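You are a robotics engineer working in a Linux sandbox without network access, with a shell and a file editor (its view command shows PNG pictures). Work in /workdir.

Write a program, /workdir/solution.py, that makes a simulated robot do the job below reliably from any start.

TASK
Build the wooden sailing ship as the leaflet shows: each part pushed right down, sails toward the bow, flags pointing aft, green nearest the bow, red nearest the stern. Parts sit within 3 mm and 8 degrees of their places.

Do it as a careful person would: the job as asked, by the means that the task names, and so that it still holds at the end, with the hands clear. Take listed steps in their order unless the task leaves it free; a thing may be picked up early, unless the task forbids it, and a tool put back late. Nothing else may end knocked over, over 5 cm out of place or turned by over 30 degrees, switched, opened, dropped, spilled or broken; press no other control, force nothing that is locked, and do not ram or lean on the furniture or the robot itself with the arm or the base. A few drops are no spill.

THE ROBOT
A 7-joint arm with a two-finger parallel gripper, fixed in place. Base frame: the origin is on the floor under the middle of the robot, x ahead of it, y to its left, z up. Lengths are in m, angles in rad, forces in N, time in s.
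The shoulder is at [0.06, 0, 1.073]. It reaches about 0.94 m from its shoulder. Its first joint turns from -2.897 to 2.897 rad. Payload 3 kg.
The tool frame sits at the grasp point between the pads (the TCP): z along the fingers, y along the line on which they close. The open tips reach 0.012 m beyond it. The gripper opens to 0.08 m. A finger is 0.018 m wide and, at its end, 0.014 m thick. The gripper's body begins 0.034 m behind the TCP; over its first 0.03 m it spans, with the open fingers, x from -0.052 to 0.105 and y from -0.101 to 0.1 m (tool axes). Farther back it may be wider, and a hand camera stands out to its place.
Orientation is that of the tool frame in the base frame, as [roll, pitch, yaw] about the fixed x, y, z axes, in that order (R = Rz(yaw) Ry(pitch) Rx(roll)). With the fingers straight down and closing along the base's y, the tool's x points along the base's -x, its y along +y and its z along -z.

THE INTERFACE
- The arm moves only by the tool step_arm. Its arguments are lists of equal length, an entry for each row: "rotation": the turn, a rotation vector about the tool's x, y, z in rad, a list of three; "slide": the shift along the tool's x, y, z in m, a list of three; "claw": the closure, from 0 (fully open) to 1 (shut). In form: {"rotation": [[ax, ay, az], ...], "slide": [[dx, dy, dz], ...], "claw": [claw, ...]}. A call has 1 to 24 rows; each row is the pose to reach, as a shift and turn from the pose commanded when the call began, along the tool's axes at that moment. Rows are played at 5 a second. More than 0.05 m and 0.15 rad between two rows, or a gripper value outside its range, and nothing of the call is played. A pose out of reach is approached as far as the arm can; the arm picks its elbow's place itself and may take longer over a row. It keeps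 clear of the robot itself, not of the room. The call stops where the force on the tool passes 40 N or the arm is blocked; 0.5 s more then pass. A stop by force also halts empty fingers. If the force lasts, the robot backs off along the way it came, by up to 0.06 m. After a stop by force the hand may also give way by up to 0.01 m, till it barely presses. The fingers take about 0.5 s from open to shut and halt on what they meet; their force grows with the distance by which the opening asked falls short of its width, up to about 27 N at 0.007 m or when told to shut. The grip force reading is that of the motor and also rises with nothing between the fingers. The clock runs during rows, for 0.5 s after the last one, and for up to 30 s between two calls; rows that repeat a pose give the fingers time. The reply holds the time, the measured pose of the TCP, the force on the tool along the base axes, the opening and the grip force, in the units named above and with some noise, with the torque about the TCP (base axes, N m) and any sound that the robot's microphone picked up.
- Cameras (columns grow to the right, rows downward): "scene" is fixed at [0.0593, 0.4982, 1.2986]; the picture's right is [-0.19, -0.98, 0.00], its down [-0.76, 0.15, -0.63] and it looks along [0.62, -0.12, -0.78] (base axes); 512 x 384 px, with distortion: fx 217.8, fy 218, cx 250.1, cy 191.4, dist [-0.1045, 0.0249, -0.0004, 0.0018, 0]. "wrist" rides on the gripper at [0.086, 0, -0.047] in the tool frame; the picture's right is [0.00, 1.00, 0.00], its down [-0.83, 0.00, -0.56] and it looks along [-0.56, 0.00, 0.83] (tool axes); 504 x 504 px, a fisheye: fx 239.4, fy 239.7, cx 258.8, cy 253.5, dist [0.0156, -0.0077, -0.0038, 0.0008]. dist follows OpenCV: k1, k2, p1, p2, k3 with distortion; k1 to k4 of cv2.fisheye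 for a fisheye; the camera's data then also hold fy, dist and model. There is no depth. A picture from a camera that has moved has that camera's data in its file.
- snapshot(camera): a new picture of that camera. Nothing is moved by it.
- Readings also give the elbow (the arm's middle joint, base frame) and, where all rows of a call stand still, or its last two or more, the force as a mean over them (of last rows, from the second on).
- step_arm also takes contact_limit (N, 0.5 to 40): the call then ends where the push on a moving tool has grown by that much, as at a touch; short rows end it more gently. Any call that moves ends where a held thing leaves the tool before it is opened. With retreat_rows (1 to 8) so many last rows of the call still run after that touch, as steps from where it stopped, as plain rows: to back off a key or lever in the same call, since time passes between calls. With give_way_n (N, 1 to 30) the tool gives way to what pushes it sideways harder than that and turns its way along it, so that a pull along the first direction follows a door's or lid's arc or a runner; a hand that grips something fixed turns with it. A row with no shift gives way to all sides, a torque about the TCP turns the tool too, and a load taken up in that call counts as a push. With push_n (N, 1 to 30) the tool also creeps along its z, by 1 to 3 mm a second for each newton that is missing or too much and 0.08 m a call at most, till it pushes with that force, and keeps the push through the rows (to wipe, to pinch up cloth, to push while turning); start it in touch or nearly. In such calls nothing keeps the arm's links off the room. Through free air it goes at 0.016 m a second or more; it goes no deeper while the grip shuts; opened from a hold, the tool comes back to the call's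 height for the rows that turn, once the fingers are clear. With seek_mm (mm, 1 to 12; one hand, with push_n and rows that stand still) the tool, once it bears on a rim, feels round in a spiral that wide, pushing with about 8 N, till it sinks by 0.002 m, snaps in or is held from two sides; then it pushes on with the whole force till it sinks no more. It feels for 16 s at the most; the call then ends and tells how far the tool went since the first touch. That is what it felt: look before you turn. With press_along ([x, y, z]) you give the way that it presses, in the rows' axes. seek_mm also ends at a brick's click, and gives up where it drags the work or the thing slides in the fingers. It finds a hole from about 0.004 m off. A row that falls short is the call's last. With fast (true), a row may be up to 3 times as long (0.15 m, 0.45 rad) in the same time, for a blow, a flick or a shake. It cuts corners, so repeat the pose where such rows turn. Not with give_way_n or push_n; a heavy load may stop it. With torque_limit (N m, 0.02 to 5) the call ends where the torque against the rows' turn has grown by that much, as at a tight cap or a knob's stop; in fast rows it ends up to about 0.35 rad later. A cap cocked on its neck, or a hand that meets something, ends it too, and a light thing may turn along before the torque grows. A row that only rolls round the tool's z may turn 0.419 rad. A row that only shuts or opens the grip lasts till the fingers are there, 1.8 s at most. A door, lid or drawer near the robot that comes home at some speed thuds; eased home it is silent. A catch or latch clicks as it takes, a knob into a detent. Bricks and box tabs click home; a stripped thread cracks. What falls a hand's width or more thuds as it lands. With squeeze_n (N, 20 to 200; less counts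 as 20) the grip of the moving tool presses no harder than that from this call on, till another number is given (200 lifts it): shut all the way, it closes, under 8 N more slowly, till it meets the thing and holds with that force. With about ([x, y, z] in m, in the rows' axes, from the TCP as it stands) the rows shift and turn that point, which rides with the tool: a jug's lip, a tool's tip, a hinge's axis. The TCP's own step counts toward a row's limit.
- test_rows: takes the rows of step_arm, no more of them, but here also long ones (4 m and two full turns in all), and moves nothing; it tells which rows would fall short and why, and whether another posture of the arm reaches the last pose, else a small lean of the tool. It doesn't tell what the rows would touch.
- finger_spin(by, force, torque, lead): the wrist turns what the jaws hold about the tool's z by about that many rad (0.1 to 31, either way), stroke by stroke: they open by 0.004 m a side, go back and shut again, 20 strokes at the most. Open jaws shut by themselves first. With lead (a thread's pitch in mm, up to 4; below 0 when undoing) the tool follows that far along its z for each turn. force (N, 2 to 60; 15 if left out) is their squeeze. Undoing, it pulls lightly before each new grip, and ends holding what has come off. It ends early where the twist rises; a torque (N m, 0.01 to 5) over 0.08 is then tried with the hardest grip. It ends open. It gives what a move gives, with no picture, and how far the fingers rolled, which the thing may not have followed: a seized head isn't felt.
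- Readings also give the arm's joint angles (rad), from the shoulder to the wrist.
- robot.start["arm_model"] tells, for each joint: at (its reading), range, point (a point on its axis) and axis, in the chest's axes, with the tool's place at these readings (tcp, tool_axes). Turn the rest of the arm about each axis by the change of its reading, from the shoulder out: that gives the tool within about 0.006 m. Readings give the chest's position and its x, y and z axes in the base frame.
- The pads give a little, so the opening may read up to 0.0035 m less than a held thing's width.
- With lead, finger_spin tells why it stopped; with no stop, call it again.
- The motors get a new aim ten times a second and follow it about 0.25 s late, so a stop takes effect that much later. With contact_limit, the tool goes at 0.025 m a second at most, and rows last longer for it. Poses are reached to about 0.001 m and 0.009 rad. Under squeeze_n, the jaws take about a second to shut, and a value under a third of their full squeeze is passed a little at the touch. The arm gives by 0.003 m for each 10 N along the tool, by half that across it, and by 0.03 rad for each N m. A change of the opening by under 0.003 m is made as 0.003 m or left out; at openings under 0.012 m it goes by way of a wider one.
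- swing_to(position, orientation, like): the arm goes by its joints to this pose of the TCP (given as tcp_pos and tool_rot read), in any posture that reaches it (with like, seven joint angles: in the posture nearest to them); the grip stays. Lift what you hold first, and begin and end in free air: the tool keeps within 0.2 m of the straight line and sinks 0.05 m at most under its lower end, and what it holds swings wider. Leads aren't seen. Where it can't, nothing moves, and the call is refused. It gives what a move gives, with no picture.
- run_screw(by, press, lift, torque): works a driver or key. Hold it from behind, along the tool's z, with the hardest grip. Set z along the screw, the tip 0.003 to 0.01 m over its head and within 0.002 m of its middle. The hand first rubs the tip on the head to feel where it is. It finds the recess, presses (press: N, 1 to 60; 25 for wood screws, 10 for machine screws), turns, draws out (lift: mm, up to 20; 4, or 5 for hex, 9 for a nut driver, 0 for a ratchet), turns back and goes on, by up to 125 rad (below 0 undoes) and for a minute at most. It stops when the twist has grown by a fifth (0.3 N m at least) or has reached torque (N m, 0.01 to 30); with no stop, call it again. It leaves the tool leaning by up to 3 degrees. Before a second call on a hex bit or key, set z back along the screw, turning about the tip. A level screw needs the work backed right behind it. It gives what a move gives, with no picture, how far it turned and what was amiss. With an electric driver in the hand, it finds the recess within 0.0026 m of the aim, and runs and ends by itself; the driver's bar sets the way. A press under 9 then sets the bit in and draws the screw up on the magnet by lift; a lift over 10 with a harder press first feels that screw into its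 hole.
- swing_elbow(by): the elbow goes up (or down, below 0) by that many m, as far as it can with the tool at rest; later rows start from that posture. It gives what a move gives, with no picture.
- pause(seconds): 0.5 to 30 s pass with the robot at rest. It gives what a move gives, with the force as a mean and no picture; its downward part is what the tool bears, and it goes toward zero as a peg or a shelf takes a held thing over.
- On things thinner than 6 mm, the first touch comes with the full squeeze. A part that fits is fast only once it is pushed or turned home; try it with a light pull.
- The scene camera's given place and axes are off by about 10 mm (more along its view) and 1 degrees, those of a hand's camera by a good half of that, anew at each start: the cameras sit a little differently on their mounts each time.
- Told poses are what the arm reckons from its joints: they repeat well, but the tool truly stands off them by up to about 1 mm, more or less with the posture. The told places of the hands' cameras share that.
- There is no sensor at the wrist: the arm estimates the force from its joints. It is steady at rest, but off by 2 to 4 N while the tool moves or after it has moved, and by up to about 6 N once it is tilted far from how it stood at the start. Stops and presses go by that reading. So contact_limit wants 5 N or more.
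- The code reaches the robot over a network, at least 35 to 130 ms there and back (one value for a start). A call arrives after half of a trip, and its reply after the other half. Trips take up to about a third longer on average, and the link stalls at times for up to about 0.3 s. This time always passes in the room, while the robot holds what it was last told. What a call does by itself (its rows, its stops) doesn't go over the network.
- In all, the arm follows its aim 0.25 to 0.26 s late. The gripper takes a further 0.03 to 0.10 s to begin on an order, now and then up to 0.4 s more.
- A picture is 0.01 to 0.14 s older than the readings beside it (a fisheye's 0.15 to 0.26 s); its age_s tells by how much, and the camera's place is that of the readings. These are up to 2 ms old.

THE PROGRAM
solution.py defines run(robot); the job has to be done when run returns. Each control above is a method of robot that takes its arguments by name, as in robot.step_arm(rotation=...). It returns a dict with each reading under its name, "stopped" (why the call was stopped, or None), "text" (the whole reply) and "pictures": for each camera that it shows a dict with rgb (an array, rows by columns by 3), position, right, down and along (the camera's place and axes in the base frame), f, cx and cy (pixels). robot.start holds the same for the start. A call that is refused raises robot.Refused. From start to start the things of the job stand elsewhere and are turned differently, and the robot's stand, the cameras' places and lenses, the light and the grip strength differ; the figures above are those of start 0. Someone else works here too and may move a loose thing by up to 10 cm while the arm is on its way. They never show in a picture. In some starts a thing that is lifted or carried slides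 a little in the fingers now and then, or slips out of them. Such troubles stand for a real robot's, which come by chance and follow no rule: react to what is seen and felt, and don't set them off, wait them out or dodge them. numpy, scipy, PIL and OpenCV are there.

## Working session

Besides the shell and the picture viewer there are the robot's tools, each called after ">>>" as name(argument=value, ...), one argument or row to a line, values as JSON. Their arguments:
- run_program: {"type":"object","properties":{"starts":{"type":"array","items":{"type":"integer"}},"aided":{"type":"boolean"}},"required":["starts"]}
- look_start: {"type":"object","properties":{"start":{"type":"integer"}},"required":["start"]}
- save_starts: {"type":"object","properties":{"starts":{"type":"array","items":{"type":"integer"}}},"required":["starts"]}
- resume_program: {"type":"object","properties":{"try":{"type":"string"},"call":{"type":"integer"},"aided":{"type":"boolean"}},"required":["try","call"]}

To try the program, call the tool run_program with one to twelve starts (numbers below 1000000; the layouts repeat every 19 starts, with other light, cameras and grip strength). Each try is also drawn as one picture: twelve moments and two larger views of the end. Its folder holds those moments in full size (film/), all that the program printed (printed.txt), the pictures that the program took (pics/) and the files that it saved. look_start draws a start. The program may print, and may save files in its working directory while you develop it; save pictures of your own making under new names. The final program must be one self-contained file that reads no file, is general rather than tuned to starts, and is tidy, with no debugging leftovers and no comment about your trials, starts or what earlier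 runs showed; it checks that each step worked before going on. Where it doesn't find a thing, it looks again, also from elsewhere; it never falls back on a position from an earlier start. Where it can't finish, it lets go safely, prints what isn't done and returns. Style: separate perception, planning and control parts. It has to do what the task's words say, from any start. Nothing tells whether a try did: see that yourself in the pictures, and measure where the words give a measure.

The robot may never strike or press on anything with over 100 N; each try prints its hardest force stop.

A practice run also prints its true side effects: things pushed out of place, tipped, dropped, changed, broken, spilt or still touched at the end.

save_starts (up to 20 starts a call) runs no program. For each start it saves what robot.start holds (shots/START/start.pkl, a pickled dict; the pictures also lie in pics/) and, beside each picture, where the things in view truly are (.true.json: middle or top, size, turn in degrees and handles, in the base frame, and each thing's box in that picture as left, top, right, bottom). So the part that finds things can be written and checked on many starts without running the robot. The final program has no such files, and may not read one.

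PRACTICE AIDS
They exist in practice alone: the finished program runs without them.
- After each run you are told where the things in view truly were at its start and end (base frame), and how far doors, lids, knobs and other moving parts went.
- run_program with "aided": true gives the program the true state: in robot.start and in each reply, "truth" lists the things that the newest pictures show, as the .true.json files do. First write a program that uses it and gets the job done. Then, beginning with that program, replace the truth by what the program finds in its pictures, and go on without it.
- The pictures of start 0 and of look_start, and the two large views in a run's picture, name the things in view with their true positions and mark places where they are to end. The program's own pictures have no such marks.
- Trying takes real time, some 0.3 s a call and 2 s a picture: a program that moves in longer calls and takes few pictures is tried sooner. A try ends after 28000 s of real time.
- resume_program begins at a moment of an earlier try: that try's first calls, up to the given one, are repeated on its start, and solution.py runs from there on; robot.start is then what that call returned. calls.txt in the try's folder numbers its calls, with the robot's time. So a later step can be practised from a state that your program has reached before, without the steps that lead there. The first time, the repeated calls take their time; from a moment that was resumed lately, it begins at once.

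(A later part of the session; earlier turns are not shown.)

```bash
cd /workdir; cat src/a_geom.py src/b_shape.py src/b2_parts.py src/b3_kinds.py
```

```text
import collections
import contextlib
import functools
import itertools

import cv2
import numpy as np
from scipy import ndimage
from scipy.spatial import ConvexHull, cKDTree
from scipy.spatial.transform import Rotation

# =============================================================================
# Geometry. Poses are 4 x 4 matrices, lengths are in metres.
# =============================================================================

MM = 1e-3
DEG = np.pi / 180
EX, EY, EZ = np.eye(3)
TOOL_DOWN = np.diag([-1.0, 1.0, -1.0])


def unit(v):
    v = np.asarray(v, float)
    return v / (np.linalg.norm(v, axis=-1, keepdims=True) + 1e-12)


def turn(vector):
    return Rotation.from_rotvec(vector).as_matrix()


def turn_vector(matrix):
    return Rotation.from_matrix(matrix).as_rotvec()


def pose(rotation=None, position=(0, 0, 0)):
    T = np.eye(4)
    if rotation is not None:
        T[:3, :3] = rotation
    T[:3, 3] = position
    return T


def inverse(T):
    return np.linalg.inv(T)


def apply(T, points):
    return np.asarray(points) @ T[:3, :3].T + T[:3, 3]


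def shifted(T, offset):
    return pose(T[:3, :3], T[:3, 3] + offset)


def nudged(T, twist, pivot=None):
    """T shifted by twist[:3] and turned by twist[3:] about pivot, all in the outer frame."""
    pivot = T[:3, 3] if pivot is None else pivot
    R = turn(twist[3:])
    return pose(R @ T[:3, :3], R @ (T[:3, 3] - pivot) + pivot + twist[:3])


def gap(A, B):
    """Distance and angle between two poses."""
    return np.linalg.norm(A[:3, 3] - B[:3, 3]), np.linalg.norm(turn_vector(A[:3, :3].T @ B[:3, :3]))


def between(A, B, share):
    spin = turn_vector(B[:3, :3] @ A[:3, :3].T)
    return nudged(A, share * np.r_[B[:3, 3] - A[:3, 3], spin])


def heading(v):
    return np.arctan2(v[1], v[0])


def level(angle):
    return np.array([np.cos(angle), np.sin(angle), 0.0])


def angle_between(a, b):
    return np.arccos(np.clip(np.sum(unit(a) * unit(b), axis=-1), -1, 1))


def aligning(a, b):
    """The smallest rotation that takes direction a to direction b."""
    axis = np.cross(unit(a), unit(b))
    if np.linalg.norm(axis) < 1e-8:
        axis = np.cross(a, EY if abs(unit(a)[1]) < 0.9 else EX)
    return turn(unit(axis) * angle_between(a, b))


# =============================================================================
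# Shapes: every thing is a union of convex solids
# =============================================================================

class Solid:
    """A convex solid, lofted through rings of corner points that are given in mm."""

    def __init__(self, rings, material, outlined=True, mark=False):
        rings = np.asarray(rings, float) * MM
        self.material, self.outlined, self.mark = material, outlined, mark
        self.corners = rings.reshape(-1, 3)
        index = np.arange(len(self.corners)).reshape(rings.shape[:2])
        following = np.roll(index, -1, 1)
        sides = np.stack([index[:-1], following[:-1], following[1:], index[1:]], -1).reshape(-1, 4)
        self.faces = [index[0], index[-1], *sides]
        normals, middles = [], []
        for face in self.faces:
            ring = self.corners[face] - self.corners[face].mean(0)
            normal = unit(np.cross(ring, np.roll(ring, -1, 0)).sum(0) / MM ** 2)
            middles.append(self.corners[face].mean(0))
            normals.append(normal * np.sign(normal @ (middles[-1] - self.corners.mean(0))))
        self.normals = np.array(normals)
        self.offsets = np.sum(self.normals * middles, 1)

    def edges(self):
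        """Both ends of each edge and the normals of its two faces."""
        faces_of = {}
        for k, face in enumerate(self.faces):
            for ends in zip(face, np.roll(face, -1)):
                faces_of.setdefault(tuple(sorted(ends)), []).append(k)
        return [(*self.corners[list(ends)], *self.normals[faces]) for ends, faces in faces_of.items()]

    def wire(self):
        """Points along all edges."""
        return np.concatenate([np.linspace(a, b, int(np.linalg.norm(b - a) / 0.01) + 2) for a, b, _, _ in self.edges()])

    def skin(self, spacing, rng):
        """Points spread over the surface, and their normals."""
        points, normals = [], []
        for face, normal in zip(self.faces, self.normals):
            first, *others = self.corners[face]
            for b, c in zip(others, others[1:]):
                count = int(np.linalg.norm(np.cross(b - first, c - first)) / 2 / spacing ** 2 + rng.random())
                uv = (rng.random(2) + np.outer(np.arange(count), (0.7548777, 0.5698403))) % 1
                uv = np.where(uv.sum(1, keepdims=True) > 1, 1 - uv, uv)
                points.append(first + uv @ np.array([b - first, c - first]))
                normals.append(np.tile(normal, (count, 1)))
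        return np.concatenate(points), np.concatenate(normals)


def rectangle(x0, x1, y0, y1, z):
    return [(x0, y0, z), (x1, y0, z), (x1, y1, z), (x0, y1, z)]


def extents(*given):
    """Pairs of ends, from pairs of ends or widths about zero."""
    return np.array([e if np.ndim(e) else (-e / 2, e / 2) for e in given], float)


def box(x, y, z, material, **options):
    (x0, x1), (y0, y1), (z0, z1) = extents(x, y, z)
    return Solid([rectangle(x0, x1, y0, y1, z0), rectangle(x0, x1, y0, y1, z1)], material, **options)


def peg(x, y, widths, heights, material, **options):
    """An upright square bar with these widths at these heights."""
    rings = [rectangle(x - w / 2, x + w / 2, y - w / 2, y + w / 2, z) for w, z in zip(widths, heights)]
    return Solid(rings, material, **options)


def rod(a, b, radius, material, end_radius=None, sides=12, **options):
    axis = unit(np.subtract(b, a))
    u = unit(np.cross(axis, EX if abs(axis[0]) < 0.9 else EY))
    angles = np.arange(sides) * 2 * np.pi / sides
    circle = (np.outer(np.cos(angles), u) + np.outer(np.sin(angles), np.cross(axis, u))) * (1 + 1.6 / sides ** 2)
    return Solid([a + radius * circle, b + (end_radius or radius) * circle], material, **options)


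def mirrored(half, z):
    """A level ring from its port half."""
    return [(x, y, z) for x, y in half] + [(x, -y, z) for x, y in half[::-1] if y > 0]


class Shape:
    """Solids with points along their edges and on their surface.

    Marks (holes, windows) are only seen and hide nothing; hems are further lines that show as edges.
    """

    def __init__(self, solids, spacing=1.5 * MM, hems=()):
        self.solids, self.spacing = solids, spacing
        bulk = [s for s in solids if not s.mark]
        self.normals = np.concatenate([s.normals for s in bulk]).astype(np.float32)
        self.offsets = np.concatenate([s.offsets for s in bulk]).astype(np.float32)
        self.firsts = np.cumsum([0] + [len(s.offsets) for s in bulk[:-1]])
        self.corners = np.concatenate([s.corners for s in bulk])
        self.outmost = self.corners[ConvexHull(self.corners).vertices]
        self.middle, self.size = (self.corners.min(0) + self.corners.max(0)) / 2, np.ptp(self.corners, axis=0)
        self.radius = np.linalg.norm(self.corners - self.middle, axis=1).max()
        self._sample_edges(hems)
        self._sample_skin()

    def _sample_edges(self, hems):
        edges = [edge for solid in self.solids if solid.outlined for edge in solid.edges()]
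        edges += [(a, b, EZ, -EZ) for hem in hems for a, b in itertools.pairwise(np.array(hem) * MM)]
        rows = []
        for a, b, left, right in edges:
            length = np.linalg.norm(b - a)
            if length > 0.8 * MM:
                count = max(1, int(length / self.spacing + 0.37))
                rows += [(a + (b - a) * (k + 0.5) / count, unit(b - a), left, right) for k in range(count)]
        rows = np.array(rows).reshape(-1, 4, 3)
        self.edge_points, self.edge_tangents, self.edge_left, self.edge_right = rows.transpose(1, 0, 2)
        self.edge_sharp = np.sum(self.edge_left * self.edge_right, 1) < 0.6

    def _sample_skin(self):
        rng = np.random.default_rng(0)
        skins = [s.skin(self.spacing, rng) for s in self.solids]
        points, normals = (np.concatenate(x) for x in zip(*skins))
        materials = np.repeat([s.material for s in self.solids], [len(p) for p, _ in skins])
        outside = self.clearance(points + 0.1 * MM * normals) > 0
        for solid in self.solids:
            if solid.mark:
                under = (points @ solid.normals.T - solid.offsets).max(1) < 0.3 * MM
                outside &= ~under | (materials == solid.material)
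        order = rng.permutation(np.flatnonzero(outside))
        self.skin_points, self.skin_normals, self.skin_materials = points[order], normals[order], materials[order]

    def rough(self):
        """Corners, edges and skin, thinned out to points about 3 mm apart."""
        points = np.concatenate([self.corners, self.edge_points, self.skin_points])
        return points[np.unique(np.round(points / (3 * MM)), axis=0, return_index=True)[1]]

    def clearance(self, points):
        """A lower bound of each point's distance to the shape; negative inside."""
        heights = self.normals @ points.astype(np.float32).T - self.offsets[:, None]
        return np.maximum.reduceat(heights, self.firsts).min(0)

    def hides(self, eye, points, grow=0.0):
        """Whether the shape, grown by so much, stands between the eye and each point."""
        rays = eye - points
        share = np.clip(np.sum((self.middle - points) * rays, 1) / np.sum(rays * rays, 1), 0, 1)
        near = np.linalg.norm(points + share[:, None] * rays - self.middle, axis=1) < self.radius + 2 * abs(grow)
        hidden = np.zeros(len(points), bool)
        if near.any():
            start = self.normals @ points[near].astype(np.float32).T - self.offsets[:, None] - np.float32(grow)
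            rate = self.normals @ rays[near].astype(np.float32).T
            rate[rate == 0] = 1e-9
            crossing = -start / rate
            enter = np.maximum.reduceat(np.where(rate < 0, crossing, 0), self.firsts)
            leave = np.minimum.reduceat(np.where(rate > 0, crossing, 1), self.firsts)
            hidden[near] = (np.maximum(enter, 0) < np.minimum(leave, 1)).any(0)
        return hidden


class Body:
    """A shape at a pose."""

    def __init__(self, shape, at):
        self.shape, self.pose = shape, at

    @property
    def middle(self):
        return apply(self.pose, self.shape.middle)

    @property
    def skin(self):
        return apply(self.pose, self.shape.skin_points)

    @property
    def lowest(self):
        return apply(self.pose, self.shape.outmost)[:, 2].min()

    def clearance(self, points):
        return self.shape.clearance(apply(inverse(self.pose), points))

    def hides(self, eye, points, grow=0.0):
        back = inverse(self.pose)
        return self.shape.hides(apply(back, eye), apply(back, points), grow)


# =============================================================================
# The kit and the hand (mm). A part's origin is the foot of its socket or tenon, its x points to the bow.
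# =============================================================================

BENCH, PINE, TEAK, CLOTH, DARK, YELLOW, RED, GREEN, GREY = range(9)
BENCH_Z = 0.74
DECK = 70
CLOTH_X = 14.5 * MM  # where a sail's cloth bears when it lies on it
MAST_X = (100, 0, -95)
RAIL = [(-191.3, 35.1), (-150, 41.4), (-95, 46.3), (-20, 48.7), (50, 47.6), (100, 42.6), (140, 33.5), (170, 20), (202, 1.5)]


def stud(x, y, foot, top, material=TEAK):
    """The kit's square peg with its bevelled end."""
    return peg(x, y, (8, 8, 5.7), (foot, top - 2, top), material)


def hole(x, width, z):
    return peg(x, 0, (width, width), (z - 0.05, z + 0.05), DARK, mark=True)


def hull_shape():
    deck = np.array(mirrored(RAIL, DECK)) * (0.995, 0.98, 1)
    plank = deck - 0.5 * EZ
    solids = [Solid([deck * (0.85, 0.4, 0.3), deck * (0.97, 0.93, 0.65), plank], DARK, outlined=False),
              Solid([plank, deck], PINE, outlined=False),
              box((-126, 136), 86, (0, 12), DARK, outlined=False),
              box((-110, 120), 30, (12, 25), DARK, outlined=False),
              rod((165, 0, 71.5), (245.5, 0, 97.7), 4, TEAK, 2.6)]
    solids += [stud(x, y, DECK, DECK + 8) for x, y in ((-170, 0), (-138, 0), (-58, 0), (-38, 0), (52, 24), (52, -24))]
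    solids += [hole(x, 8.2, DECK) for x in MAST_X]
    rail = mirrored(RAIL, DECK + 1.4)
    return Shape(solids, 3 * MM, [rail + rail[:1]])


def cabin_shape():
    return Shape([box(56, 53.6, (0, 26.6), GREY), box(59.6, 57.5, (26.6, 30), TEAK), stud(12, 0, 30, 38)], 2 * MM)


def boat_shape():
    rim = np.array(mirrored([(-29.3, 0), (-20.7, 8.5), (-9, 11.3), (9, 11.3), (20.7, 8.5), (29.3, 0)], 17))
    well = rim * (0.84, 0.72, 1)
    thwarts = [box((x - 2.1, x + 2.1), 15.4, (17, 17.4), PINE, mark=True) for x in (-11, 0, 11)]
    return Shape([Solid([rim * (0.8, 0.58, 0), rim - 1.5 * EZ, rim * (0.98, 0.95, 1)], TEAK),
                  Solid([well - 0.05 * EZ, well + 0.05 * EZ], GREY, mark=True, outlined=False), *thwarts])


def helm_shape():
    spokes = 9.5 * np.exp(1j * np.arange(9) * np.pi / 4)
    wheel = [rod((0, a.real, 25.4 + a.imag), (0, b.real, 25.4 + b.imag), 1.2, YELLOW, sides=4, outlined=False)
             for a, b in [*itertools.pairwise(spokes), *zip(1.26 * spokes[:4], 1.26 * spokes[4:8])]]
    rim = [(0, 10.5 * np.sin(a), 25.4 + 10.5 * np.cos(a)) for a in np.linspace(-2.4, 2.4, 13)]
    return Shape([box(15.7, 15.7, (0, 13.9), DARK), *wheel], MM, [rim])


def cannon_shape():
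    return Shape([box(16.2, 21.5, (0, 11.6), DARK), rod((0, 10.4, 15.7), (0, -20, 17.8), 4.1, YELLOW, 3.5)], MM)


def mast_shape(length):
    collar = length - 26
    return Shape([peg(0, 0, (5.7, 8, 8), (0, 2, 14.5), TEAK), rod((0, 0, 14.5), (0, 0, 17), 7.6, DARK),
                  rod((0, 0, 17), (0, 0, collar - 4), 5.9, TEAK), rod((0, 0, collar - 4), (0, 0, collar), 7.6, DARK),
                  stud(0, 0, collar, length)])


def topmast_shape():
    return Shape([rod((0, 0, 0), (0, 0, 17.9), 13.6, DARK, sides=16), rod((0, 0, 17.9), (0, 0, 58), 5.4, TEAK),
                  rod((0, 0, 58), (0, 0, 62), 7.4, DARK), stud(0, 0, 62, 87)])


def sail_shape(yard, head, foot, drop):
    def cloth(down, across):
        belly = (1 - across ** 2) * (20 * down - 16.8 * down ** 2)
        return 12.1 + 11.5 * down - 5.9 * down ** 2 + belly, across * (head + down * (foot - head)), 6 - down * (6 + drop)

    solids = [box((-16.9, 7.9), 17.8, (0, 12), TEAK), hole(0, 8.8, 12), hole(0, 8.8, 0),
              rod((11, -yard, 7), (11, yard, 7), 2.95, TEAK)]
    for (top, low), (left, right) in itertools.product(((0, 0.45), (0.45, 0.98)), ((-0.98, -0.4), (-0.4, 0.4), (0.4, 0.98))):
        patch = np.array([cloth(top, left), cloth(top, right), cloth(low, right), cloth(low, left)])
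        solids.append(Solid([patch - 0.4 * EX, patch + 0.4 * EX], CLOTH, outlined=False))
    side = (0.08, 0.3, 0.55, 0.8)
    hem = [cloth(d, -1) for d in side] + [cloth(1, a) for a in np.linspace(-1, 1, 7)] + [cloth(d, 1) for d in side[::-1]]
    return Shape(solids, 2 * MM, [hem])


def flag_shape(colour):
    pennant = Solid([[(-1, y, 19), (-1, y, 35.6), (-27.2, y, 27.5)] for y in (-0.4, 0.4)], colour)
    return Shape([box(14.7, 14.7, (0, 15.7), colour), rod((0, 0, 15.7), (0, 0, 35.8), 1.6, GREY, sides=8), pennant], MM)


def sail_rack_shape(seat):
    posts = [box((x - 6.8, x + 6.8), 13.6, (11, seat), PINE) for x in (-55, 0, 55)]
    pins = [peg(x, 0, (7.2, 7.2, 5.2), (seat, seat + 8, seat + 10), PINE) for x in (-55, 0, 55)]
    return Shape([box((-80, 88), 59.5, (0, 11), PINE), *posts, *pins], 3 * MM)


def mast_rack_shape():
    return Shape([box(149.8, 49.7, (0, 21.5), PINE)], 3 * MM)


def leaflet_shape():
    """The leaflet with its stand; its origin is the middle of its foot, and it leans back along y."""
    return Shape([Solid([rectangle(-225, 225, -4, 180, 0), rectangle(-225, 225, 156, 180, 298)], GREY)], 10 * MM)


def finger_shape():
    """The finger on the tool's +y side; the face of its pad is at y = 0."""
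    return Shape([box(17.8, (0, 13.6), (-8, 9.6), DARK),
                  Solid([rectangle(-9, 9, 7, 14, -6.5), rectangle(-10.5, 10.5, 15, 25.5, -23)], GREY),
                  box(21, (10, 25.5), (-36, -23), GREY)])


def palm_shape():
    """The gripper's body, its camera and the wrist's last link."""
    return Shape([Solid([rectangle(-21, 21, -102, 102, -34), rectangle(-32, 32, -104, 104, -108)], GREY),
                  box((-53, -25), 36, (-82, -45), DARK), box((74, 108), 36, (-84, -44), DARK),
                  Solid([rectangle(74, 80, -8, 8, -62), rectangle(25, 80, -8, 8, -100)], DARK),
                  rod((0, 0, -108), (0, 0, -165), 46, GREY), box(66, (-95, 98), (-152, -108), GREY)], 10 * MM)


FINGER = finger_shape()
PALM = palm_shape()
PALM_FRONT = Shape(PALM.solids[:1], 20 * MM)


def fingers_at(tool, opening):
    return [Body(FINGER, tool @ pose(turn(EZ * side)) @ pose(None, EY * opening / 2)) for side in (0, np.pi)]




class Kind:
    """A kind of thing, of which the kit has count.

    alike: turns about its z, in degrees, after which it looks much the same.
    pinches: boxes whose faces the pads can hold, each with the axes along which they may close.
    ends: further such boxes, which do only to shift the part.
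    slots: for what stays on the bench, the kinds that it holds and their places in mm.
    """

    def __init__(self, name, shape, count, alike=(), pinches=(), ends=(), slots=None):
        self.name, self.shape, self.count, self.alike = name, shape, count, alike
        self.pinches, self.ends, self.slots = pinches, ends, slots
        self.centre = np.average(shape.skin_points, 0, np.where(shape.skin_materials == CLOTH, 0.09, 1))
        firm = np.concatenate([np.minimum(s.corners, (CLOTH_X, 1, 1)) if s.material == CLOTH else s.corners
                               for s in shape.solids if not s.mark])
        self.firm = firm[ConvexHull(firm).vertices]
        self.rests = self.resting_poses() if slots is None else [(np.eye(4), 1.0)]

    def resting_poses(self):
        """The poses in which it stays on a level top at z = 0, each with the tilt that would topple it."""
        rests = []
        for *outward, offset in ConvexHull(self.firm).equations:
            if all(T[2, :3] @ outward > -0.998 for T, _ in rests):
                T = pose(aligning(outward, -EZ), -offset * EZ)
                corners, (x, y, height) = apply(T, self.firm), apply(T, self.centre)
                support = ConvexHull(corners[corners[:, 2] < 0.7 * MM, :2], qhull_options="QJ")
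                margin = -(support.equations @ (x, y, 1)).max()
                if margin > 0:
                    rests.append((shifted(T, (-x, -y, 0)), np.arctan2(margin, height)))
        return rests


def yard_ends(head, yard):
    return [((8, 14), sorted((side * head, side * yard)), (4, 10), "xz") for side in (-1, 1)]


QUARTERS, ROUND = (90, 180, 270), (-30, 30)
HUB = [((-16.9, 7.9), 17.8, (0, 12), "y")]
CABIN = Kind("cabin", cabin_shape(), 1, QUARTERS, [(59.6, 57.5, (19, 30), "xy"), (56, 53.6, (0, 30), "z")])
BOAT = Kind("lifeboat", boat_shape(), 1, (), [(18, 22.6, (8, 17), "y")], [(58.6, 9, (8, 17), "x")])
HELM = Kind("helm", helm_shape(), 1, (90,), [(15.7, 15.7, (0, 13.9), "xy")], [(7, 24, (19, 31), "y"), (3, 18, (20, 35), "x")])
CANNON = Kind("cannon", cannon_shape(), 2, (180,), [(16.2, 21.5, (0, 11.6), "xy")], [(8, (-20, 10.7), (11, 21), "y"), (8, (-12, 10), (12, 19), "x")])
SHORT_MAST = Kind("short mast", mast_shape(112), 2, ROUND, [(8, 8, (86, 110), "xy")])
LONG_MAST = Kind("long mast", mast_shape(132), 1, ROUND, [(8, 8, (106, 130), "xy")])
LARGE_SAIL = Kind("large sail", sail_shape(63.8, 55, 61.8, 38.2), 3, (), HUB, yard_ends(55, 63.8))
TOPMAST = Kind("topmast", topmast_shape(), 3, ROUND, [(8, 8, (62, 85), "xy")])
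SMALL_SAIL = Kind("small sail", sail_shape(47.8, 40.3, 45.4, 29.3), 3, (), HUB, yard_ends(40.3, 47.8))
FLAGS = [Kind(f"{name} flag", flag_shape(colour), 1, QUARTERS, [(14.7, 14.7, (0, 15.7), "xy")], [((-9, 2), 3.4, (21, 35), "y")])
         for name, colour in (("green", GREEN), ("yellow", YELLOW), ("red", RED))]
PARTS = [CABIN, BOAT, HELM, CANNON, SHORT_MAST, LONG_MAST, LARGE_SAIL, TOPMAST, SMALL_SAIL, *FLAGS]
SAILS = [LARGE_SAIL, SMALL_SAIL]
HULL = Kind("hull", hull_shape(), 1, slots=[])
LEAFLET = Kind("leaflet", leaflet_shape(), 1, slots=[])
RACKS = [Kind("mast rack", mast_rack_shape(), 1, slots=[(k, (x, 0, 7)) for k in (SHORT_MAST, LONG_MAST) for x in (-50, 0, 50)]),
         *(Kind(f"rack of the {k.name}s", sail_rack_shape(seat), 1, (180,), slots=[(k, (x, 0, seat)) for x in (-55, 0, 55)])
           for k, seat in ((LARGE_SAIL, 58.9), (SMALL_SAIL, 48.9)))]
SIBLINGS = {a: b for pair in ((SHORT_MAST, LONG_MAST), SAILS, RACKS[1:]) for a, b in itertools.permutations(pair)}


class Thing(Body):
    """A thing of the kit, where it is believed to be."""

    def __init__(self, kind, at):
        super().__init__(kind.shape, at)
        self.kind, self.merit = kind, 0.0


class Seat:
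    """A part's place on the hull or on the part in another seat (mm), and the turns (degrees) in which it may sit there.

    depth is the way that it slides from the first touch until it is right down.
    """

    def __init__(self, kind, where, place, turns, depth, base=None):
        self.kind, self.name, self.depth, self.base = kind, f"{kind.name} {where}".strip(), depth * MM, base
        self.place = np.multiply(place, MM) + (base.place if base else 0)
        self.poses = [pose(turn(EZ * angle * DEG), self.place) for angle in turns]


def leaflet_steps():
    """The seats in the order of the leaflet's steps; within a step the order is free."""
    any_turn, stations = (0, *QUARTERS), ("at the bow", "in the middle", "at the stern")
    cabin = Seat(CABIN, "", (-154, 0, DECK), (0,), 8)
    masts = [Seat(kind, where, (x, 0, DECK - 15), any_turn, 15)
             for kind, where, x in zip((SHORT_MAST, LONG_MAST, SHORT_MAST), stations, MAST_X)]
    collars = [mast.kind.shape.size[2] / MM - 26 for mast in masts]
    topmasts = [Seat(TOPMAST, where, (0, 0, z + 12), any_turn, 14, mast) for where, z, mast in zip(stations, collars, masts)]
    return [[cabin],
            [Seat(BOAT, "", (-48, 0, DECK), (0, 180), 8), Seat(HELM, "", (12, 0, 30), (0, 180), 8, cabin)],
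            [Seat(CANNON, "to starboard", (52, -24, DECK), (0,), 8), Seat(CANNON, "to port", (52, 24, DECK), (180,), 8)],
            masts,
            [Seat(LARGE_SAIL, where, (0, 0, z), (0,), 26, mast) for where, z, mast in zip(stations, collars, masts)],
            topmasts,
            [Seat(SMALL_SAIL, where, (0, 0, 62), (0,), 25, topmast) for where, topmast in zip(stations, topmasts)],
            [Seat(flag, "", (0, 0, 74), (0,), 13, topmast) for flag, topmast in zip(FLAGS, topmasts)]]


STEPS = leaflet_steps()
```

```bash
cd /workdir; cat src/g_grasp.py src/h_plan.py
```

```text
# =============================================================================
# Planning: grasps
# =============================================================================

MOST_TILT = 56 * DEG
FINGER_TIP = 10.5 * MM
PAD_GAP = 4.5 * MM
FINGER_TIPS = np.array(list(itertools.product((-9, 9), (-13.6, 13.6), (9.6,)))) * MM  # the corners of the shut fingers
MOVE_COST = 3.0  # what it costs to put a part down and take it anew; a cost of 1 is a slight risk


class Grasps:
    """Ways to hold a part: the tool's poses in the part's frame, the widths between the pads, and their costs."""

    def __init__(self, poses, widths, costs):
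        self.poses, self.widths, self.costs = np.reshape(poses, (-1, 4, 4)), np.array(widths), np.array(costs)

    def __len__(self):
        return len(self.costs)

    def only(self, picks):
        return Grasps(self.poses[picks], self.widths[picks], self.costs[picks])


def pad_places(shape, block, axis, R, slack=0.0):
    """Good places for the TCP, with widths and costs, when the tool is turned by R and pinches this block along the axis.

    slack tells how far the rest of the shape may stand out between the pads.
    """
    middle, size = block.mean(1), np.ptp(block, axis=1)
    width, first, second = size @ np.abs(R[:, 1]) + 2 * slack, (axis + 1) % 3, (axis + 2) % 3
    face = np.zeros((11, 11, 3))
    face[..., first], face[..., second] = np.meshgrid(*[np.linspace(-5, 5, 11) / 11 * size[k] for k in (first, second)])
    face, points = face.reshape(-1, 3) @ R, (shape.rough - middle) @ R
    beyond, finger = np.abs(points[:, 1]) - width / 2, PAD_GAP + 16 * MM + np.clip(-0.8 * points[:, 2] - 5 * MM, 0, 12 * MM)
    proud = np.r_[points[(beyond > 0.5 * MM) & (beyond < finger) & (np.abs(points[:, 0]) < 25 * MM)], [(1, 1, 1)]]
    sides, depths = (g.reshape(-1, 1) * MM for g in np.meshgrid(np.arange(-10, 11, 2), np.arange(-20, 4, 1.25)))
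    touch = (np.abs(face[:, 0] - sides) < 8.9 * MM) & (np.abs(face[:, 2] - depths - 1.8 * MM) < 7.8 * MM)
    area = touch.mean(1) * size[first] * size[second] / MM ** 2 + 1e-6
    contact = touch @ face / np.maximum(touch.sum(1, keepdims=True), 1)
    finger_room = np.maximum(np.abs(proud[:, 0] - sides) - 9.5 * MM, proud[:, 2] - depths - FINGER_TIP).min(1)
    palm_room = points[:, 2].min() - depths[:, 0] + 34 * MM
    lever = np.linalg.norm((middle + contact @ R.T)[:, :2], axis=1)
    off_pad = np.hypot(contact[:, 0] - sides[:, 0], contact[:, 2] - depths[:, 0] - 1.8 * MM)
    costs = ((60 / area) ** 2 + 0.3 * (np.minimum(lever, 15 * MM) / (10 * MM)) ** 2 + 0.5 * (off_pad / (10 * MM)) ** 2
             + np.clip(1 - finger_room / (4 * MM), 0, 9) ** 2 + np.clip(1 - palm_room / (10 * MM), 0, 9) ** 2)
    costs[(area < 35) | (finger_room < 1.2 * MM) | (palm_room < 3 * MM) | (width > 0.078 - 2 * PAD_GAP)] = np.inf
    table = costs.reshape(-1, 11)
    row, column = np.unravel_index(table.argmin(), table.shape)
    shallower = [r * 11 + table[r].argmin() for r in range(row + 1)]
    aside = [table[:, c].argmin() * 11 + c for c in (column - 4, column - 2, column + 2, column + 4) if 0 <= c < 11]
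    return [(pose(R * flip, middle + R @ (sides[k, 0], 0, depths[k, 0])), width, costs[k])
            for k in shallower + aside if costs[k] < min(3, costs.min() + 1.5) for flip in ((1, 1, 1), (-1, -1, 1))]


def blocks(pinches):
    return [(extents(*block) * MM, "xyz".index(axis)) for *block, axes in pinches for axis in axes]


@functools.cache
def grasps_of(kind):
    """The grasps that hold the part squarely, by two flat faces."""
    rows = []
    for (block, axis), angle in itertools.product(blocks(kind.pinches), np.arange(0, 360, 9)):
        R = turn(np.eye(3)[axis] * angle * DEG) @ np.roll(np.eye(3), axis - 1, 0)
        rows += pad_places(kind.shape, block, axis, R)
    return Grasps(*zip(*rows))


def rough_grasps(thing):
    """Grasps at any heading that will do to shift the part; the pads may take it askew or by its ends."""
    rows, kind = [(np.eye(4), 0, np.inf)], thing.kind
    for yaw, lean, roll in itertools.product(np.arange(0, 180, 10), np.arange(-45, 46, 15), (0, -13, 13)):
        R = thing.pose[:3, :3].T @ Rotation.from_euler("ZYX", (yaw, lean, roll), degrees=True).as_matrix() @ TOOL_DOWN
        for number, (block, axis) in enumerate(blocks(kind.pinches) + blocks(kind.ends)):
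            skew = np.arccos(min(abs(R[axis, 1]), 1))
            if skew < 47 * DEG:
                extra = (skew / (40 * DEG)) ** 2 + abs(lean) * DEG * skew + abs(roll) / 20 + 0.5 * (number >= len(blocks(kind.pinches)))
                places = pad_places(kind.shape, block, axis, R, min(5 * MM, 12 * MM * skew))
                rows += [(T, width, cost + extra) for T, width, cost in places]
    grasps = Grasps(*zip(*rows))
    return grasps.only(np.isfinite(grasps.costs + posture_cost(thing.pose @ grasps.poses, grasps.widths)))


def squared(kind, at):
    """The pose in which the pads will hold the part: a round one that lies rolls until its peg is square between them."""
    if kind.alike != ROUND or abs(at[2, 2]) > 0.7:
        return at
    return at @ pose(turn(EZ * ((heading(at[2, :3]) + np.pi / 4) % (np.pi / 2) - np.pi / 4)))


def tilt_cost(tools):
    """The cost of leaning the tool; infinite where it leans too far."""
    tilts = np.arccos(np.clip(-tools[..., 2, 2], -1, 1))
    return np.where(tilts < MOST_TILT, (tilts / (42 * DEG)) ** 2, np.inf)


def hand_bottom(tools, widths):
    """The lowest height to which the hand reaches, less the room that it should keep."""
    up, height = tools[..., 2, :3], tools[..., 2, 3]
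    tips = FINGER_TIP * -up[..., 2] + 9 * MM * np.abs(up[..., 0]) + (widths / 2 + PAD_GAP + 14 * MM) * np.abs(up[..., 1])
    return height + np.minimum(-tips - 1.2 * MM, (up @ PALM.outmost.T).min(-1) - 5 * MM)


def posture_cost(tools, widths):
    return np.where(hand_bottom(tools, widths) > BENCH_Z, tilt_cost(tools), np.inf)


@functools.cache
def toppling(kind):
    """A table of the part's sides; for each, the rest that it comes to when let go with that side up, and how doubtful that is."""
    steps = np.arange(3000) + 0.5
    heights, angles = 1 - steps / 1500, steps * np.pi * (3 - np.sqrt(5))
    ups = np.c_[np.sqrt(1 - heights ** 2)[:, None] * np.c_[np.cos(angles), np.sin(angles)], heights]
    arms, rolled = kind.firm - kind.centre, ups
    for _ in range(150):
        foot = arms[(rolled @ arms.T).argmin(1)]
        rolled = unit(rolled + 1.5 * DEG * unit(foot - rolled * np.sum(foot * rolled, 1, keepdims=True)))
    table = cKDTree(ups)
    doubts = angle_between(rolled[table.query(ups, 12)[1]], rolled[:, None]).max(1)
    return table, (rolled @ np.array([T[2, :3] for T, _ in kind.rests]).T).argmax(1), doubts


LEANING = np.array([pose(turn(EY * angle * DEG) @ TOOL_DOWN) for angle in range(-55, 56, 5)])


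def lay_options(kind, grasps):
    """For each grasp and each lean of the tool: the part's height over the bench when it is let go, its rest and the cost."""
    leaning = LEANING[:, :3, :3]
    ups = np.einsum("lk,gjk->glj", leaning[:, 2], grasps.poses[:, :3, :3])
    tools = np.zeros(ups.shape[:2] + (4, 4))
    tools[..., :3, :3], tools[..., 2, 3] = leaning, np.einsum("glj,gj->gl", ups, grasps.poses[:, :3, 3])
    heights = np.maximum(-(ups @ kind.firm.T).min(2), -hand_bottom(tools, grasps.widths[:, None]))
    table, outcomes, doubts = toppling(kind)
    nearest = table.query(ups)[1]
    rests, rest_rows = outcomes[nearest], np.array([T[2] for T, _ in kind.rests])
    fall = heights + ups @ kind.centre - (rest_rows @ (*kind.centre, 1))[rests]
    costs = tilt_cost(tools) + fall / (10 * MM) + angle_between(ups, rest_rows[rests, :3]) + 6 * doubts[nearest]
    return heights, rests, np.where(fall < 0.025, costs, np.inf)


def come_to_rest(kind, at, rest):
    """The pose that a part takes when it topples from its pose into that rest."""
    R = aligning(at[:3, :3] @ rest[2, :3], EZ) @ at[:3, :3]
    return pose(R, (*(apply(at, kind.centre) - R @ kind.centre)[:2], BENCH_Z + rest[2, 3]))


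def nudges(thing):
    """For a sail that stands on the back of its hub: poses of the shut fingers that have tipped it onto its foot."""
    if thing.kind not in SAILS or thing.pose[2, 0] < 0.75:
        return Grasps([], [], [])
    foot = thing.shape.corners[:, 2].min()
    outward, spot = unit(-thing.pose[:3, 2] * (1, 1, 0)), apply(thing.pose, (CLOTH_X, 0, foot + 7 * MM))
    rows = []
    for yaw, lean in itertools.product(np.arange(0, 360, 15) * DEG, np.arange(-30, 31, 15) * DEG):
        R = turn(EZ * yaw) @ turn(EY * lean) @ TOOL_DOWN
        tips = FINGER_TIPS @ R.T
        first = tips[(tips @ (EZ + 0.3 * outward)).argmin()]
        place = spot - 10 * MM * EZ - outward * (first @ outward) - EZ * first[2]
        rows.append((inverse(thing.pose) @ pose(R, place), 0.0, 0.5 + (lean / (30 * DEG)) ** 2))
    return Grasps(*zip(*rows))


@functools.lru_cache(30)
def makeshifts_at(kind, place):
    thing = Thing(kind, np.frombuffer(place).reshape(4, 4))
    rough, tipping = rough_grasps(thing), nudges(thing)
    _, rests, costs = lay_options(kind, rough)
    tipped = np.argmax([T[2, :3] @ (1, 0, 1) for T, _ in kind.rests])
    return (Grasps(np.r_[rough.poses, tipping.poses], np.r_[rough.widths, tipping.widths], np.r_[rough.costs, tipping.costs]),
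            np.r_[rests, np.full((len(tipping), len(LEANING)), tipped)], np.r_[costs, np.zeros((len(tipping), len(LEANING)))])


def makeshifts(thing):
    """The rough grasps and the nudges for a part as it lies, with the rests that they lead to and the costs of that."""
    return makeshifts_at(thing.kind, thing.pose.tobytes())


@functools.cache
def regrasp_tables(kind):
    """The costs of taking the part from each rest with each grasp, and where each grasp can lay it at what cost."""
    grasps = grasps_of(kind)
    taking = [grasps.costs + posture_cost(squared(kind, shifted(T, BENCH_Z * EZ)) @ grasps.poses, grasps.widths)
              for T, _ in kind.rests]
    return np.array(taking), *lay_options(kind, grasps)[1:]


def regrasp_values(kind, finishing):
    """From the cost of finishing with each grasp: the cost from each rest on, and from each grasp on by way of a rest."""
    taking, rests, laying = regrasp_tables(kind)
    by_rest = np.inf
    for _ in range(4):
        from_rest = (taking + np.minimum(finishing, by_rest)).min(1)
        by_rest = (laying + from_rest[rests]).min(1) + MOVE_COST
    return from_rest, by_rest


# =============================================================================
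# Planning: keeping clear of things
# =============================================================================

class Scene:
    """What is known of the things on the bench."""

    def __init__(self):
        self.bench = self.hull = None
        self.fixtures, self.loose, self.seated = [], [], {}
        self.clutter = np.zeros((0, 3))
        self.failures = []  # poses of the tool in which something went wrong

    @property
    def ship(self):
        return [self.hull, *self.seated.values()] if self.hull else []

    @property
    def things(self):
        return self.ship + self.fixtures + self.loose

    def add(self, things):
        for thing in things:
            (self.loose if thing.kind in PARTS else self.fixtures).append(thing)
            self.clutter = self.clutter[thing.clearance(self.clutter) > 12 * MM]

    def remove(self, thing):
        (self.loose if thing.kind in PARTS else self.fixtures).remove(thing)

    def unseat(self, seat):
        """Takes back the part in the seat and those on top of it."""
        self.seated.pop(seat, None)
        for other in [other for other in self.seated if other.base is seat]:
            self.unseat(other)

    def lacking(self):
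        return collections.Counter({kind: kind.count for kind in RACKS + PARTS}) - collections.Counter(t.kind for t in self.things)

    def move_ship(self, hull_pose):
        change = hull_pose @ inverse(self.hull.pose)
        for thing in self.ship:
            thing.pose = change @ thing.pose

    def obstacles(self, without=(), more=()):
        return Obstacles([thing for thing in self.things + list(more) if thing not in without], self.clutter, self.failures)


class Obstacles:
    """Points on everything that the robot has to keep clear of."""

    CELL, CORNER = 5 * MM, np.array([-1.0, -1.0])

    def __init__(self, bodies, clutter, failures):
        self.failures = failures
        self.points = np.concatenate([apply(body.pose, body.shape.rough) for body in bodies] + [clutter]).astype(np.float32)

    def near(self, point, radius):
        return self.points[np.sum(np.square(self.points[:, :2] - point[:2]), 1) < radius ** 2]

    def mistrust(self, tool):
        """A cost for poses like those in which something went wrong."""
        return sum(2.0 for other in self.failures for apart, angle in [gap(tool, other)] if apart < 15 * MM and angle < 20 * DEG)

    def cells(self, points):
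        return tuple(np.moveaxis(((points[..., :2] - self.CORNER) / self.CELL).astype(int).clip(0, 499), -1, 0))

    def tree(self):
        return cKDTree(self.points)

    def heights(self):
        heights = np.full((500, 500), BENCH_Z, np.float32)
        np.maximum.at(heights, self.cells(self.points), self.points[:, 2])
        return heights

    def skyline(self):
        """The height above which it is safe to travel."""
        return cv2.dilate(self.heights, cv2.getStructuringElement(cv2.MORPH_ELLIPSE, (11, 11))) + 0.022

    def needed_lift(self, tools, links, load=None):
        """How far each of the tool's poses has to be raised to be above the skyline; load is given in the tool's frame."""
        points = HAND_OUTLINE if load is None else np.r_[HAND_OUTLINE, apply(load.pose, load.shape.rough[::5])]
        ring = np.array([LINK_RADIUS * share * level(angle) - LINK_RADIUS * np.sqrt(1 - share ** 2) * EZ
                         for share in (0.45, 0.95) for angle in np.arange(0, 360, 30) * DEG])
        points = np.concatenate([spread_over(tools, points), (links[:, :, None] + ring).reshape(len(links), -1, 3)], 1)
        return np.maximum((self.skyline[self.cells(points)] - points[..., 2]).max(1), 0)


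LINK_RADIUS = 0.065
HAND_OUTLINE = np.concatenate([PALM.rough[PALM.rough[:, 2] > -0.11][::2], PALM.corners,
                               np.mgrid[-10:11:20, -54:55:18, 10:11].reshape(3, -1).T * MM])
RISE = np.array([0, 8, 18, 30, 48, 72, 100, 135, 175, 220]) * MM
BACK_OFF = 30 * MM


def room_share(shape, points, least, plenty):
    """1 where the points stay plenty away from the shape, falling to 0 where they come as near as least."""
    for axis in (2, 0, 1):
        points = points[np.abs(points[:, axis] - shape.middle[axis]) < shape.size[axis] / 2 + plenty]
    return min(1, (shape.clearance(points).min() - least) / (plenty - least)) if len(points) else 1


def hand_room(points, width, shifts, own=False):
    """The share of room that the hand keeps from points in the tool's frame, when it is shifted in these ways."""
    least = 1
    for shift in shifts:
        moved = points - shift.astype(np.float32)
        jaws = moved[np.abs(moved[:, 0]) < 17 * MM]
        outside = np.abs(jaws[:, 1]) - width / 2
        jaws[:, 1] = outside - (PAD_GAP if own else outside.clip(0, PAD_GAP))
        least = min(least, room_share(FINGER, jaws, *((1.2 * MM, 2.5 * MM) if own else (1.8 * MM, 4.5 * MM))),
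                    room_share(PALM, moved, *((3 * MM, 6 * MM) if own else (4 * MM, 14 * MM))))
        if least <= 0:
            break
    return least


class Stance:
    """How the hand stands at a part. It comes and goes along way, and straight up from there."""

    def __init__(self, grasp, tool, joints, way, cost):
        self.grasp, self.tool, self.joints, self.way, self.cost = grasp, tool, joints, way, cost
        self.width, self.part = grasp.widths[0], tool @ inverse(grasp.poses[0])


class Site:
    """The stances at a part, for each of the grasps with the part at each of the poses; they are worked out on demand."""

    def __init__(self, kin, kind, poses, grasps, obstacles):
        self.kin, self.kind, self.grasps, self.obstacles = kin, kind, grasps, obstacles
        self.tools = np.array(poses)[:, None] @ grasps.poses
        self.bounds = posture_cost(self.tools, grasps.widths)
        self.points = [obstacles.near(apply(at, kind.shape.middle), 0.24 + kind.shape.radius) for at in poses]
        self.stances = {}

    def costs(self, picks):
        """The costs of the stances for these grasps, a row for each of the part's poses."""
        keys = list(itertools.product(range(len(self.tools)), picks))
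        self.work_out([key for key in keys if key not in self.stances and np.isfinite(self.bounds[key])])
        return np.reshape([self.stances[key].cost if self.stances.get(key) else np.inf for key in keys], (len(self.tools), -1))

    def stance(self, k):
        """The best stance for a grasp, or None."""
        return self.stances.get((self.costs([k]).argmin(), k))

    def work_out(self, keys):
        self.stances.update(dict.fromkeys(keys))
        free = [(key, room, way) for key in keys for room, way in [self.hand_way(*key)] if room > 0]
        if not free:
            return
        tools = np.array([self.tools[key] for key, _, _ in free])
        joints, reached = self.kin.solve(tools)
        raised, reached_too = self.kin.solve(tools + 0.06 * np.outer((0, 0, 1, 0), (0, 0, 0, 1)), joints, steps=8)
        strains = np.maximum(self.kin.strain(joints), self.kin.strain(raised))
        link_rooms = (self.obstacles.tree.query(self.kin.links(joints), distance_upper_bound=0.12)[0].min(1) - LINK_RADIUS - 0.005) / 0.03
        for n, (key, room, way) in enumerate(free):
            if reached[n] and reached_too[n] and link_rooms[n] > 0:
                cost = self.bounds[key] + strains[n] + 2.5 * (1 - min(room, link_rooms[n])) ** 2 + self.obstacles.mistrust(tools[n])
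                self.stances[key] = Stance(self.grasps.only([key[1]]), tools[n], joints[n], way, cost)

    def hand_way(self, place, k):
        """The share of room that the hand has as it comes and goes, and the way that it takes."""
        tool, width, points = self.tools[place, k], self.grasps.widths[k], self.points[place]
        up = tool[2, :3]
        points = apply(inverse(tool).astype(np.float32), points[points[:, 2] > hand_bottom(tool, width) - 0.02])
        room = hand_room(points, width, np.outer(RISE, up))
        if room > 0 and up[2] > -0.999:
            own = apply(inverse(self.grasps.poses[k]), self.kind.shape.rough)
            if hand_room(own, width, np.outer(RISE[1:6], up), True) < 0.3:
                shifts = np.r_[np.outer((0.3, 0.65), -BACK_OFF * EZ), np.outer(RISE, up) - BACK_OFF * EZ]
                return min(room, hand_room(points, width, shifts), hand_room(own, width, shifts[2:8], True)), -BACK_OFF * tool[:3, 2]
        return room, np.zeros(3)


def cheapest(bounds, costs, limit=np.inf):
    """The index with the least cost, and that cost. bounds are lower bounds, by which most costs need not be worked out."""
    best, order, size = None, np.argsort(bounds), 12
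    while len(order := order[bounds[order] < limit - 0.05]):
        values = costs(order[:size], limit)
        if values.min() < limit:
            best, limit = order[values.argmin()], values.min()
        order, size = order[size:], min(2 * size, 300)
    return best, limit


def best_pick(site, onward=0.0, then=None, limit=np.inf):
    """The best stance to take a part in, and the whole cost with what follows: a cost for each grasp, or a site."""
    def costs(picks, limit):
        values = given[picks] + site.costs(picks).min(0)
        if then is not None:
            hopeful = values + following[picks] < limit
            values[hopeful] += then.costs(picks[hopeful]).min(0)
            values[~hopeful] = np.inf
        return values

    given, following = site.grasps.costs + onward, 0 if then is None else then.bounds.min(0)
    k, cost = cheapest(given + site.bounds.min(0) + following, costs, limit)
    return (None, np.inf) if k is None else (site.stance(k), cost)


def route(kin, obstacles, start, posture, goal, load=None):
    """Poses that lead over everything, from straight above start to goal, itself raised over the skyline; or None."""
    ends, joints = np.array([start, goal]), np.array([posture, kin.solve([goal])[0][0]])
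    ends[:, 2, 3] += obstacles.needed_lift(ends, kin.links(joints), load)
    joints, reached = kin.solve(ends, joints, margin=0.05, steps=10)
    if not reached[1]:
        return None
    joints = np.linspace(*joints, 50)
    tools = kin.forward(joints)[0]
    tools[[0, -1]] = ends
    for _ in range(2):
        heights = tools[:, 2, 3] + obstacles.needed_lift(tools, kin.links(joints), load)
        for _ in range(1500):
            heights[1:-1] = np.maximum(heights[1:-1], (heights[:-2] + heights[2:]) / 2)
        tools[:, 2, 3] = heights
        joints, reached = kin.solve(tools, joints, margin=0.05, steps=6)
        reached[[0, -1]] = True
        tools[~reached] = kin.forward(joints)[0][~reached]
    return tools
```

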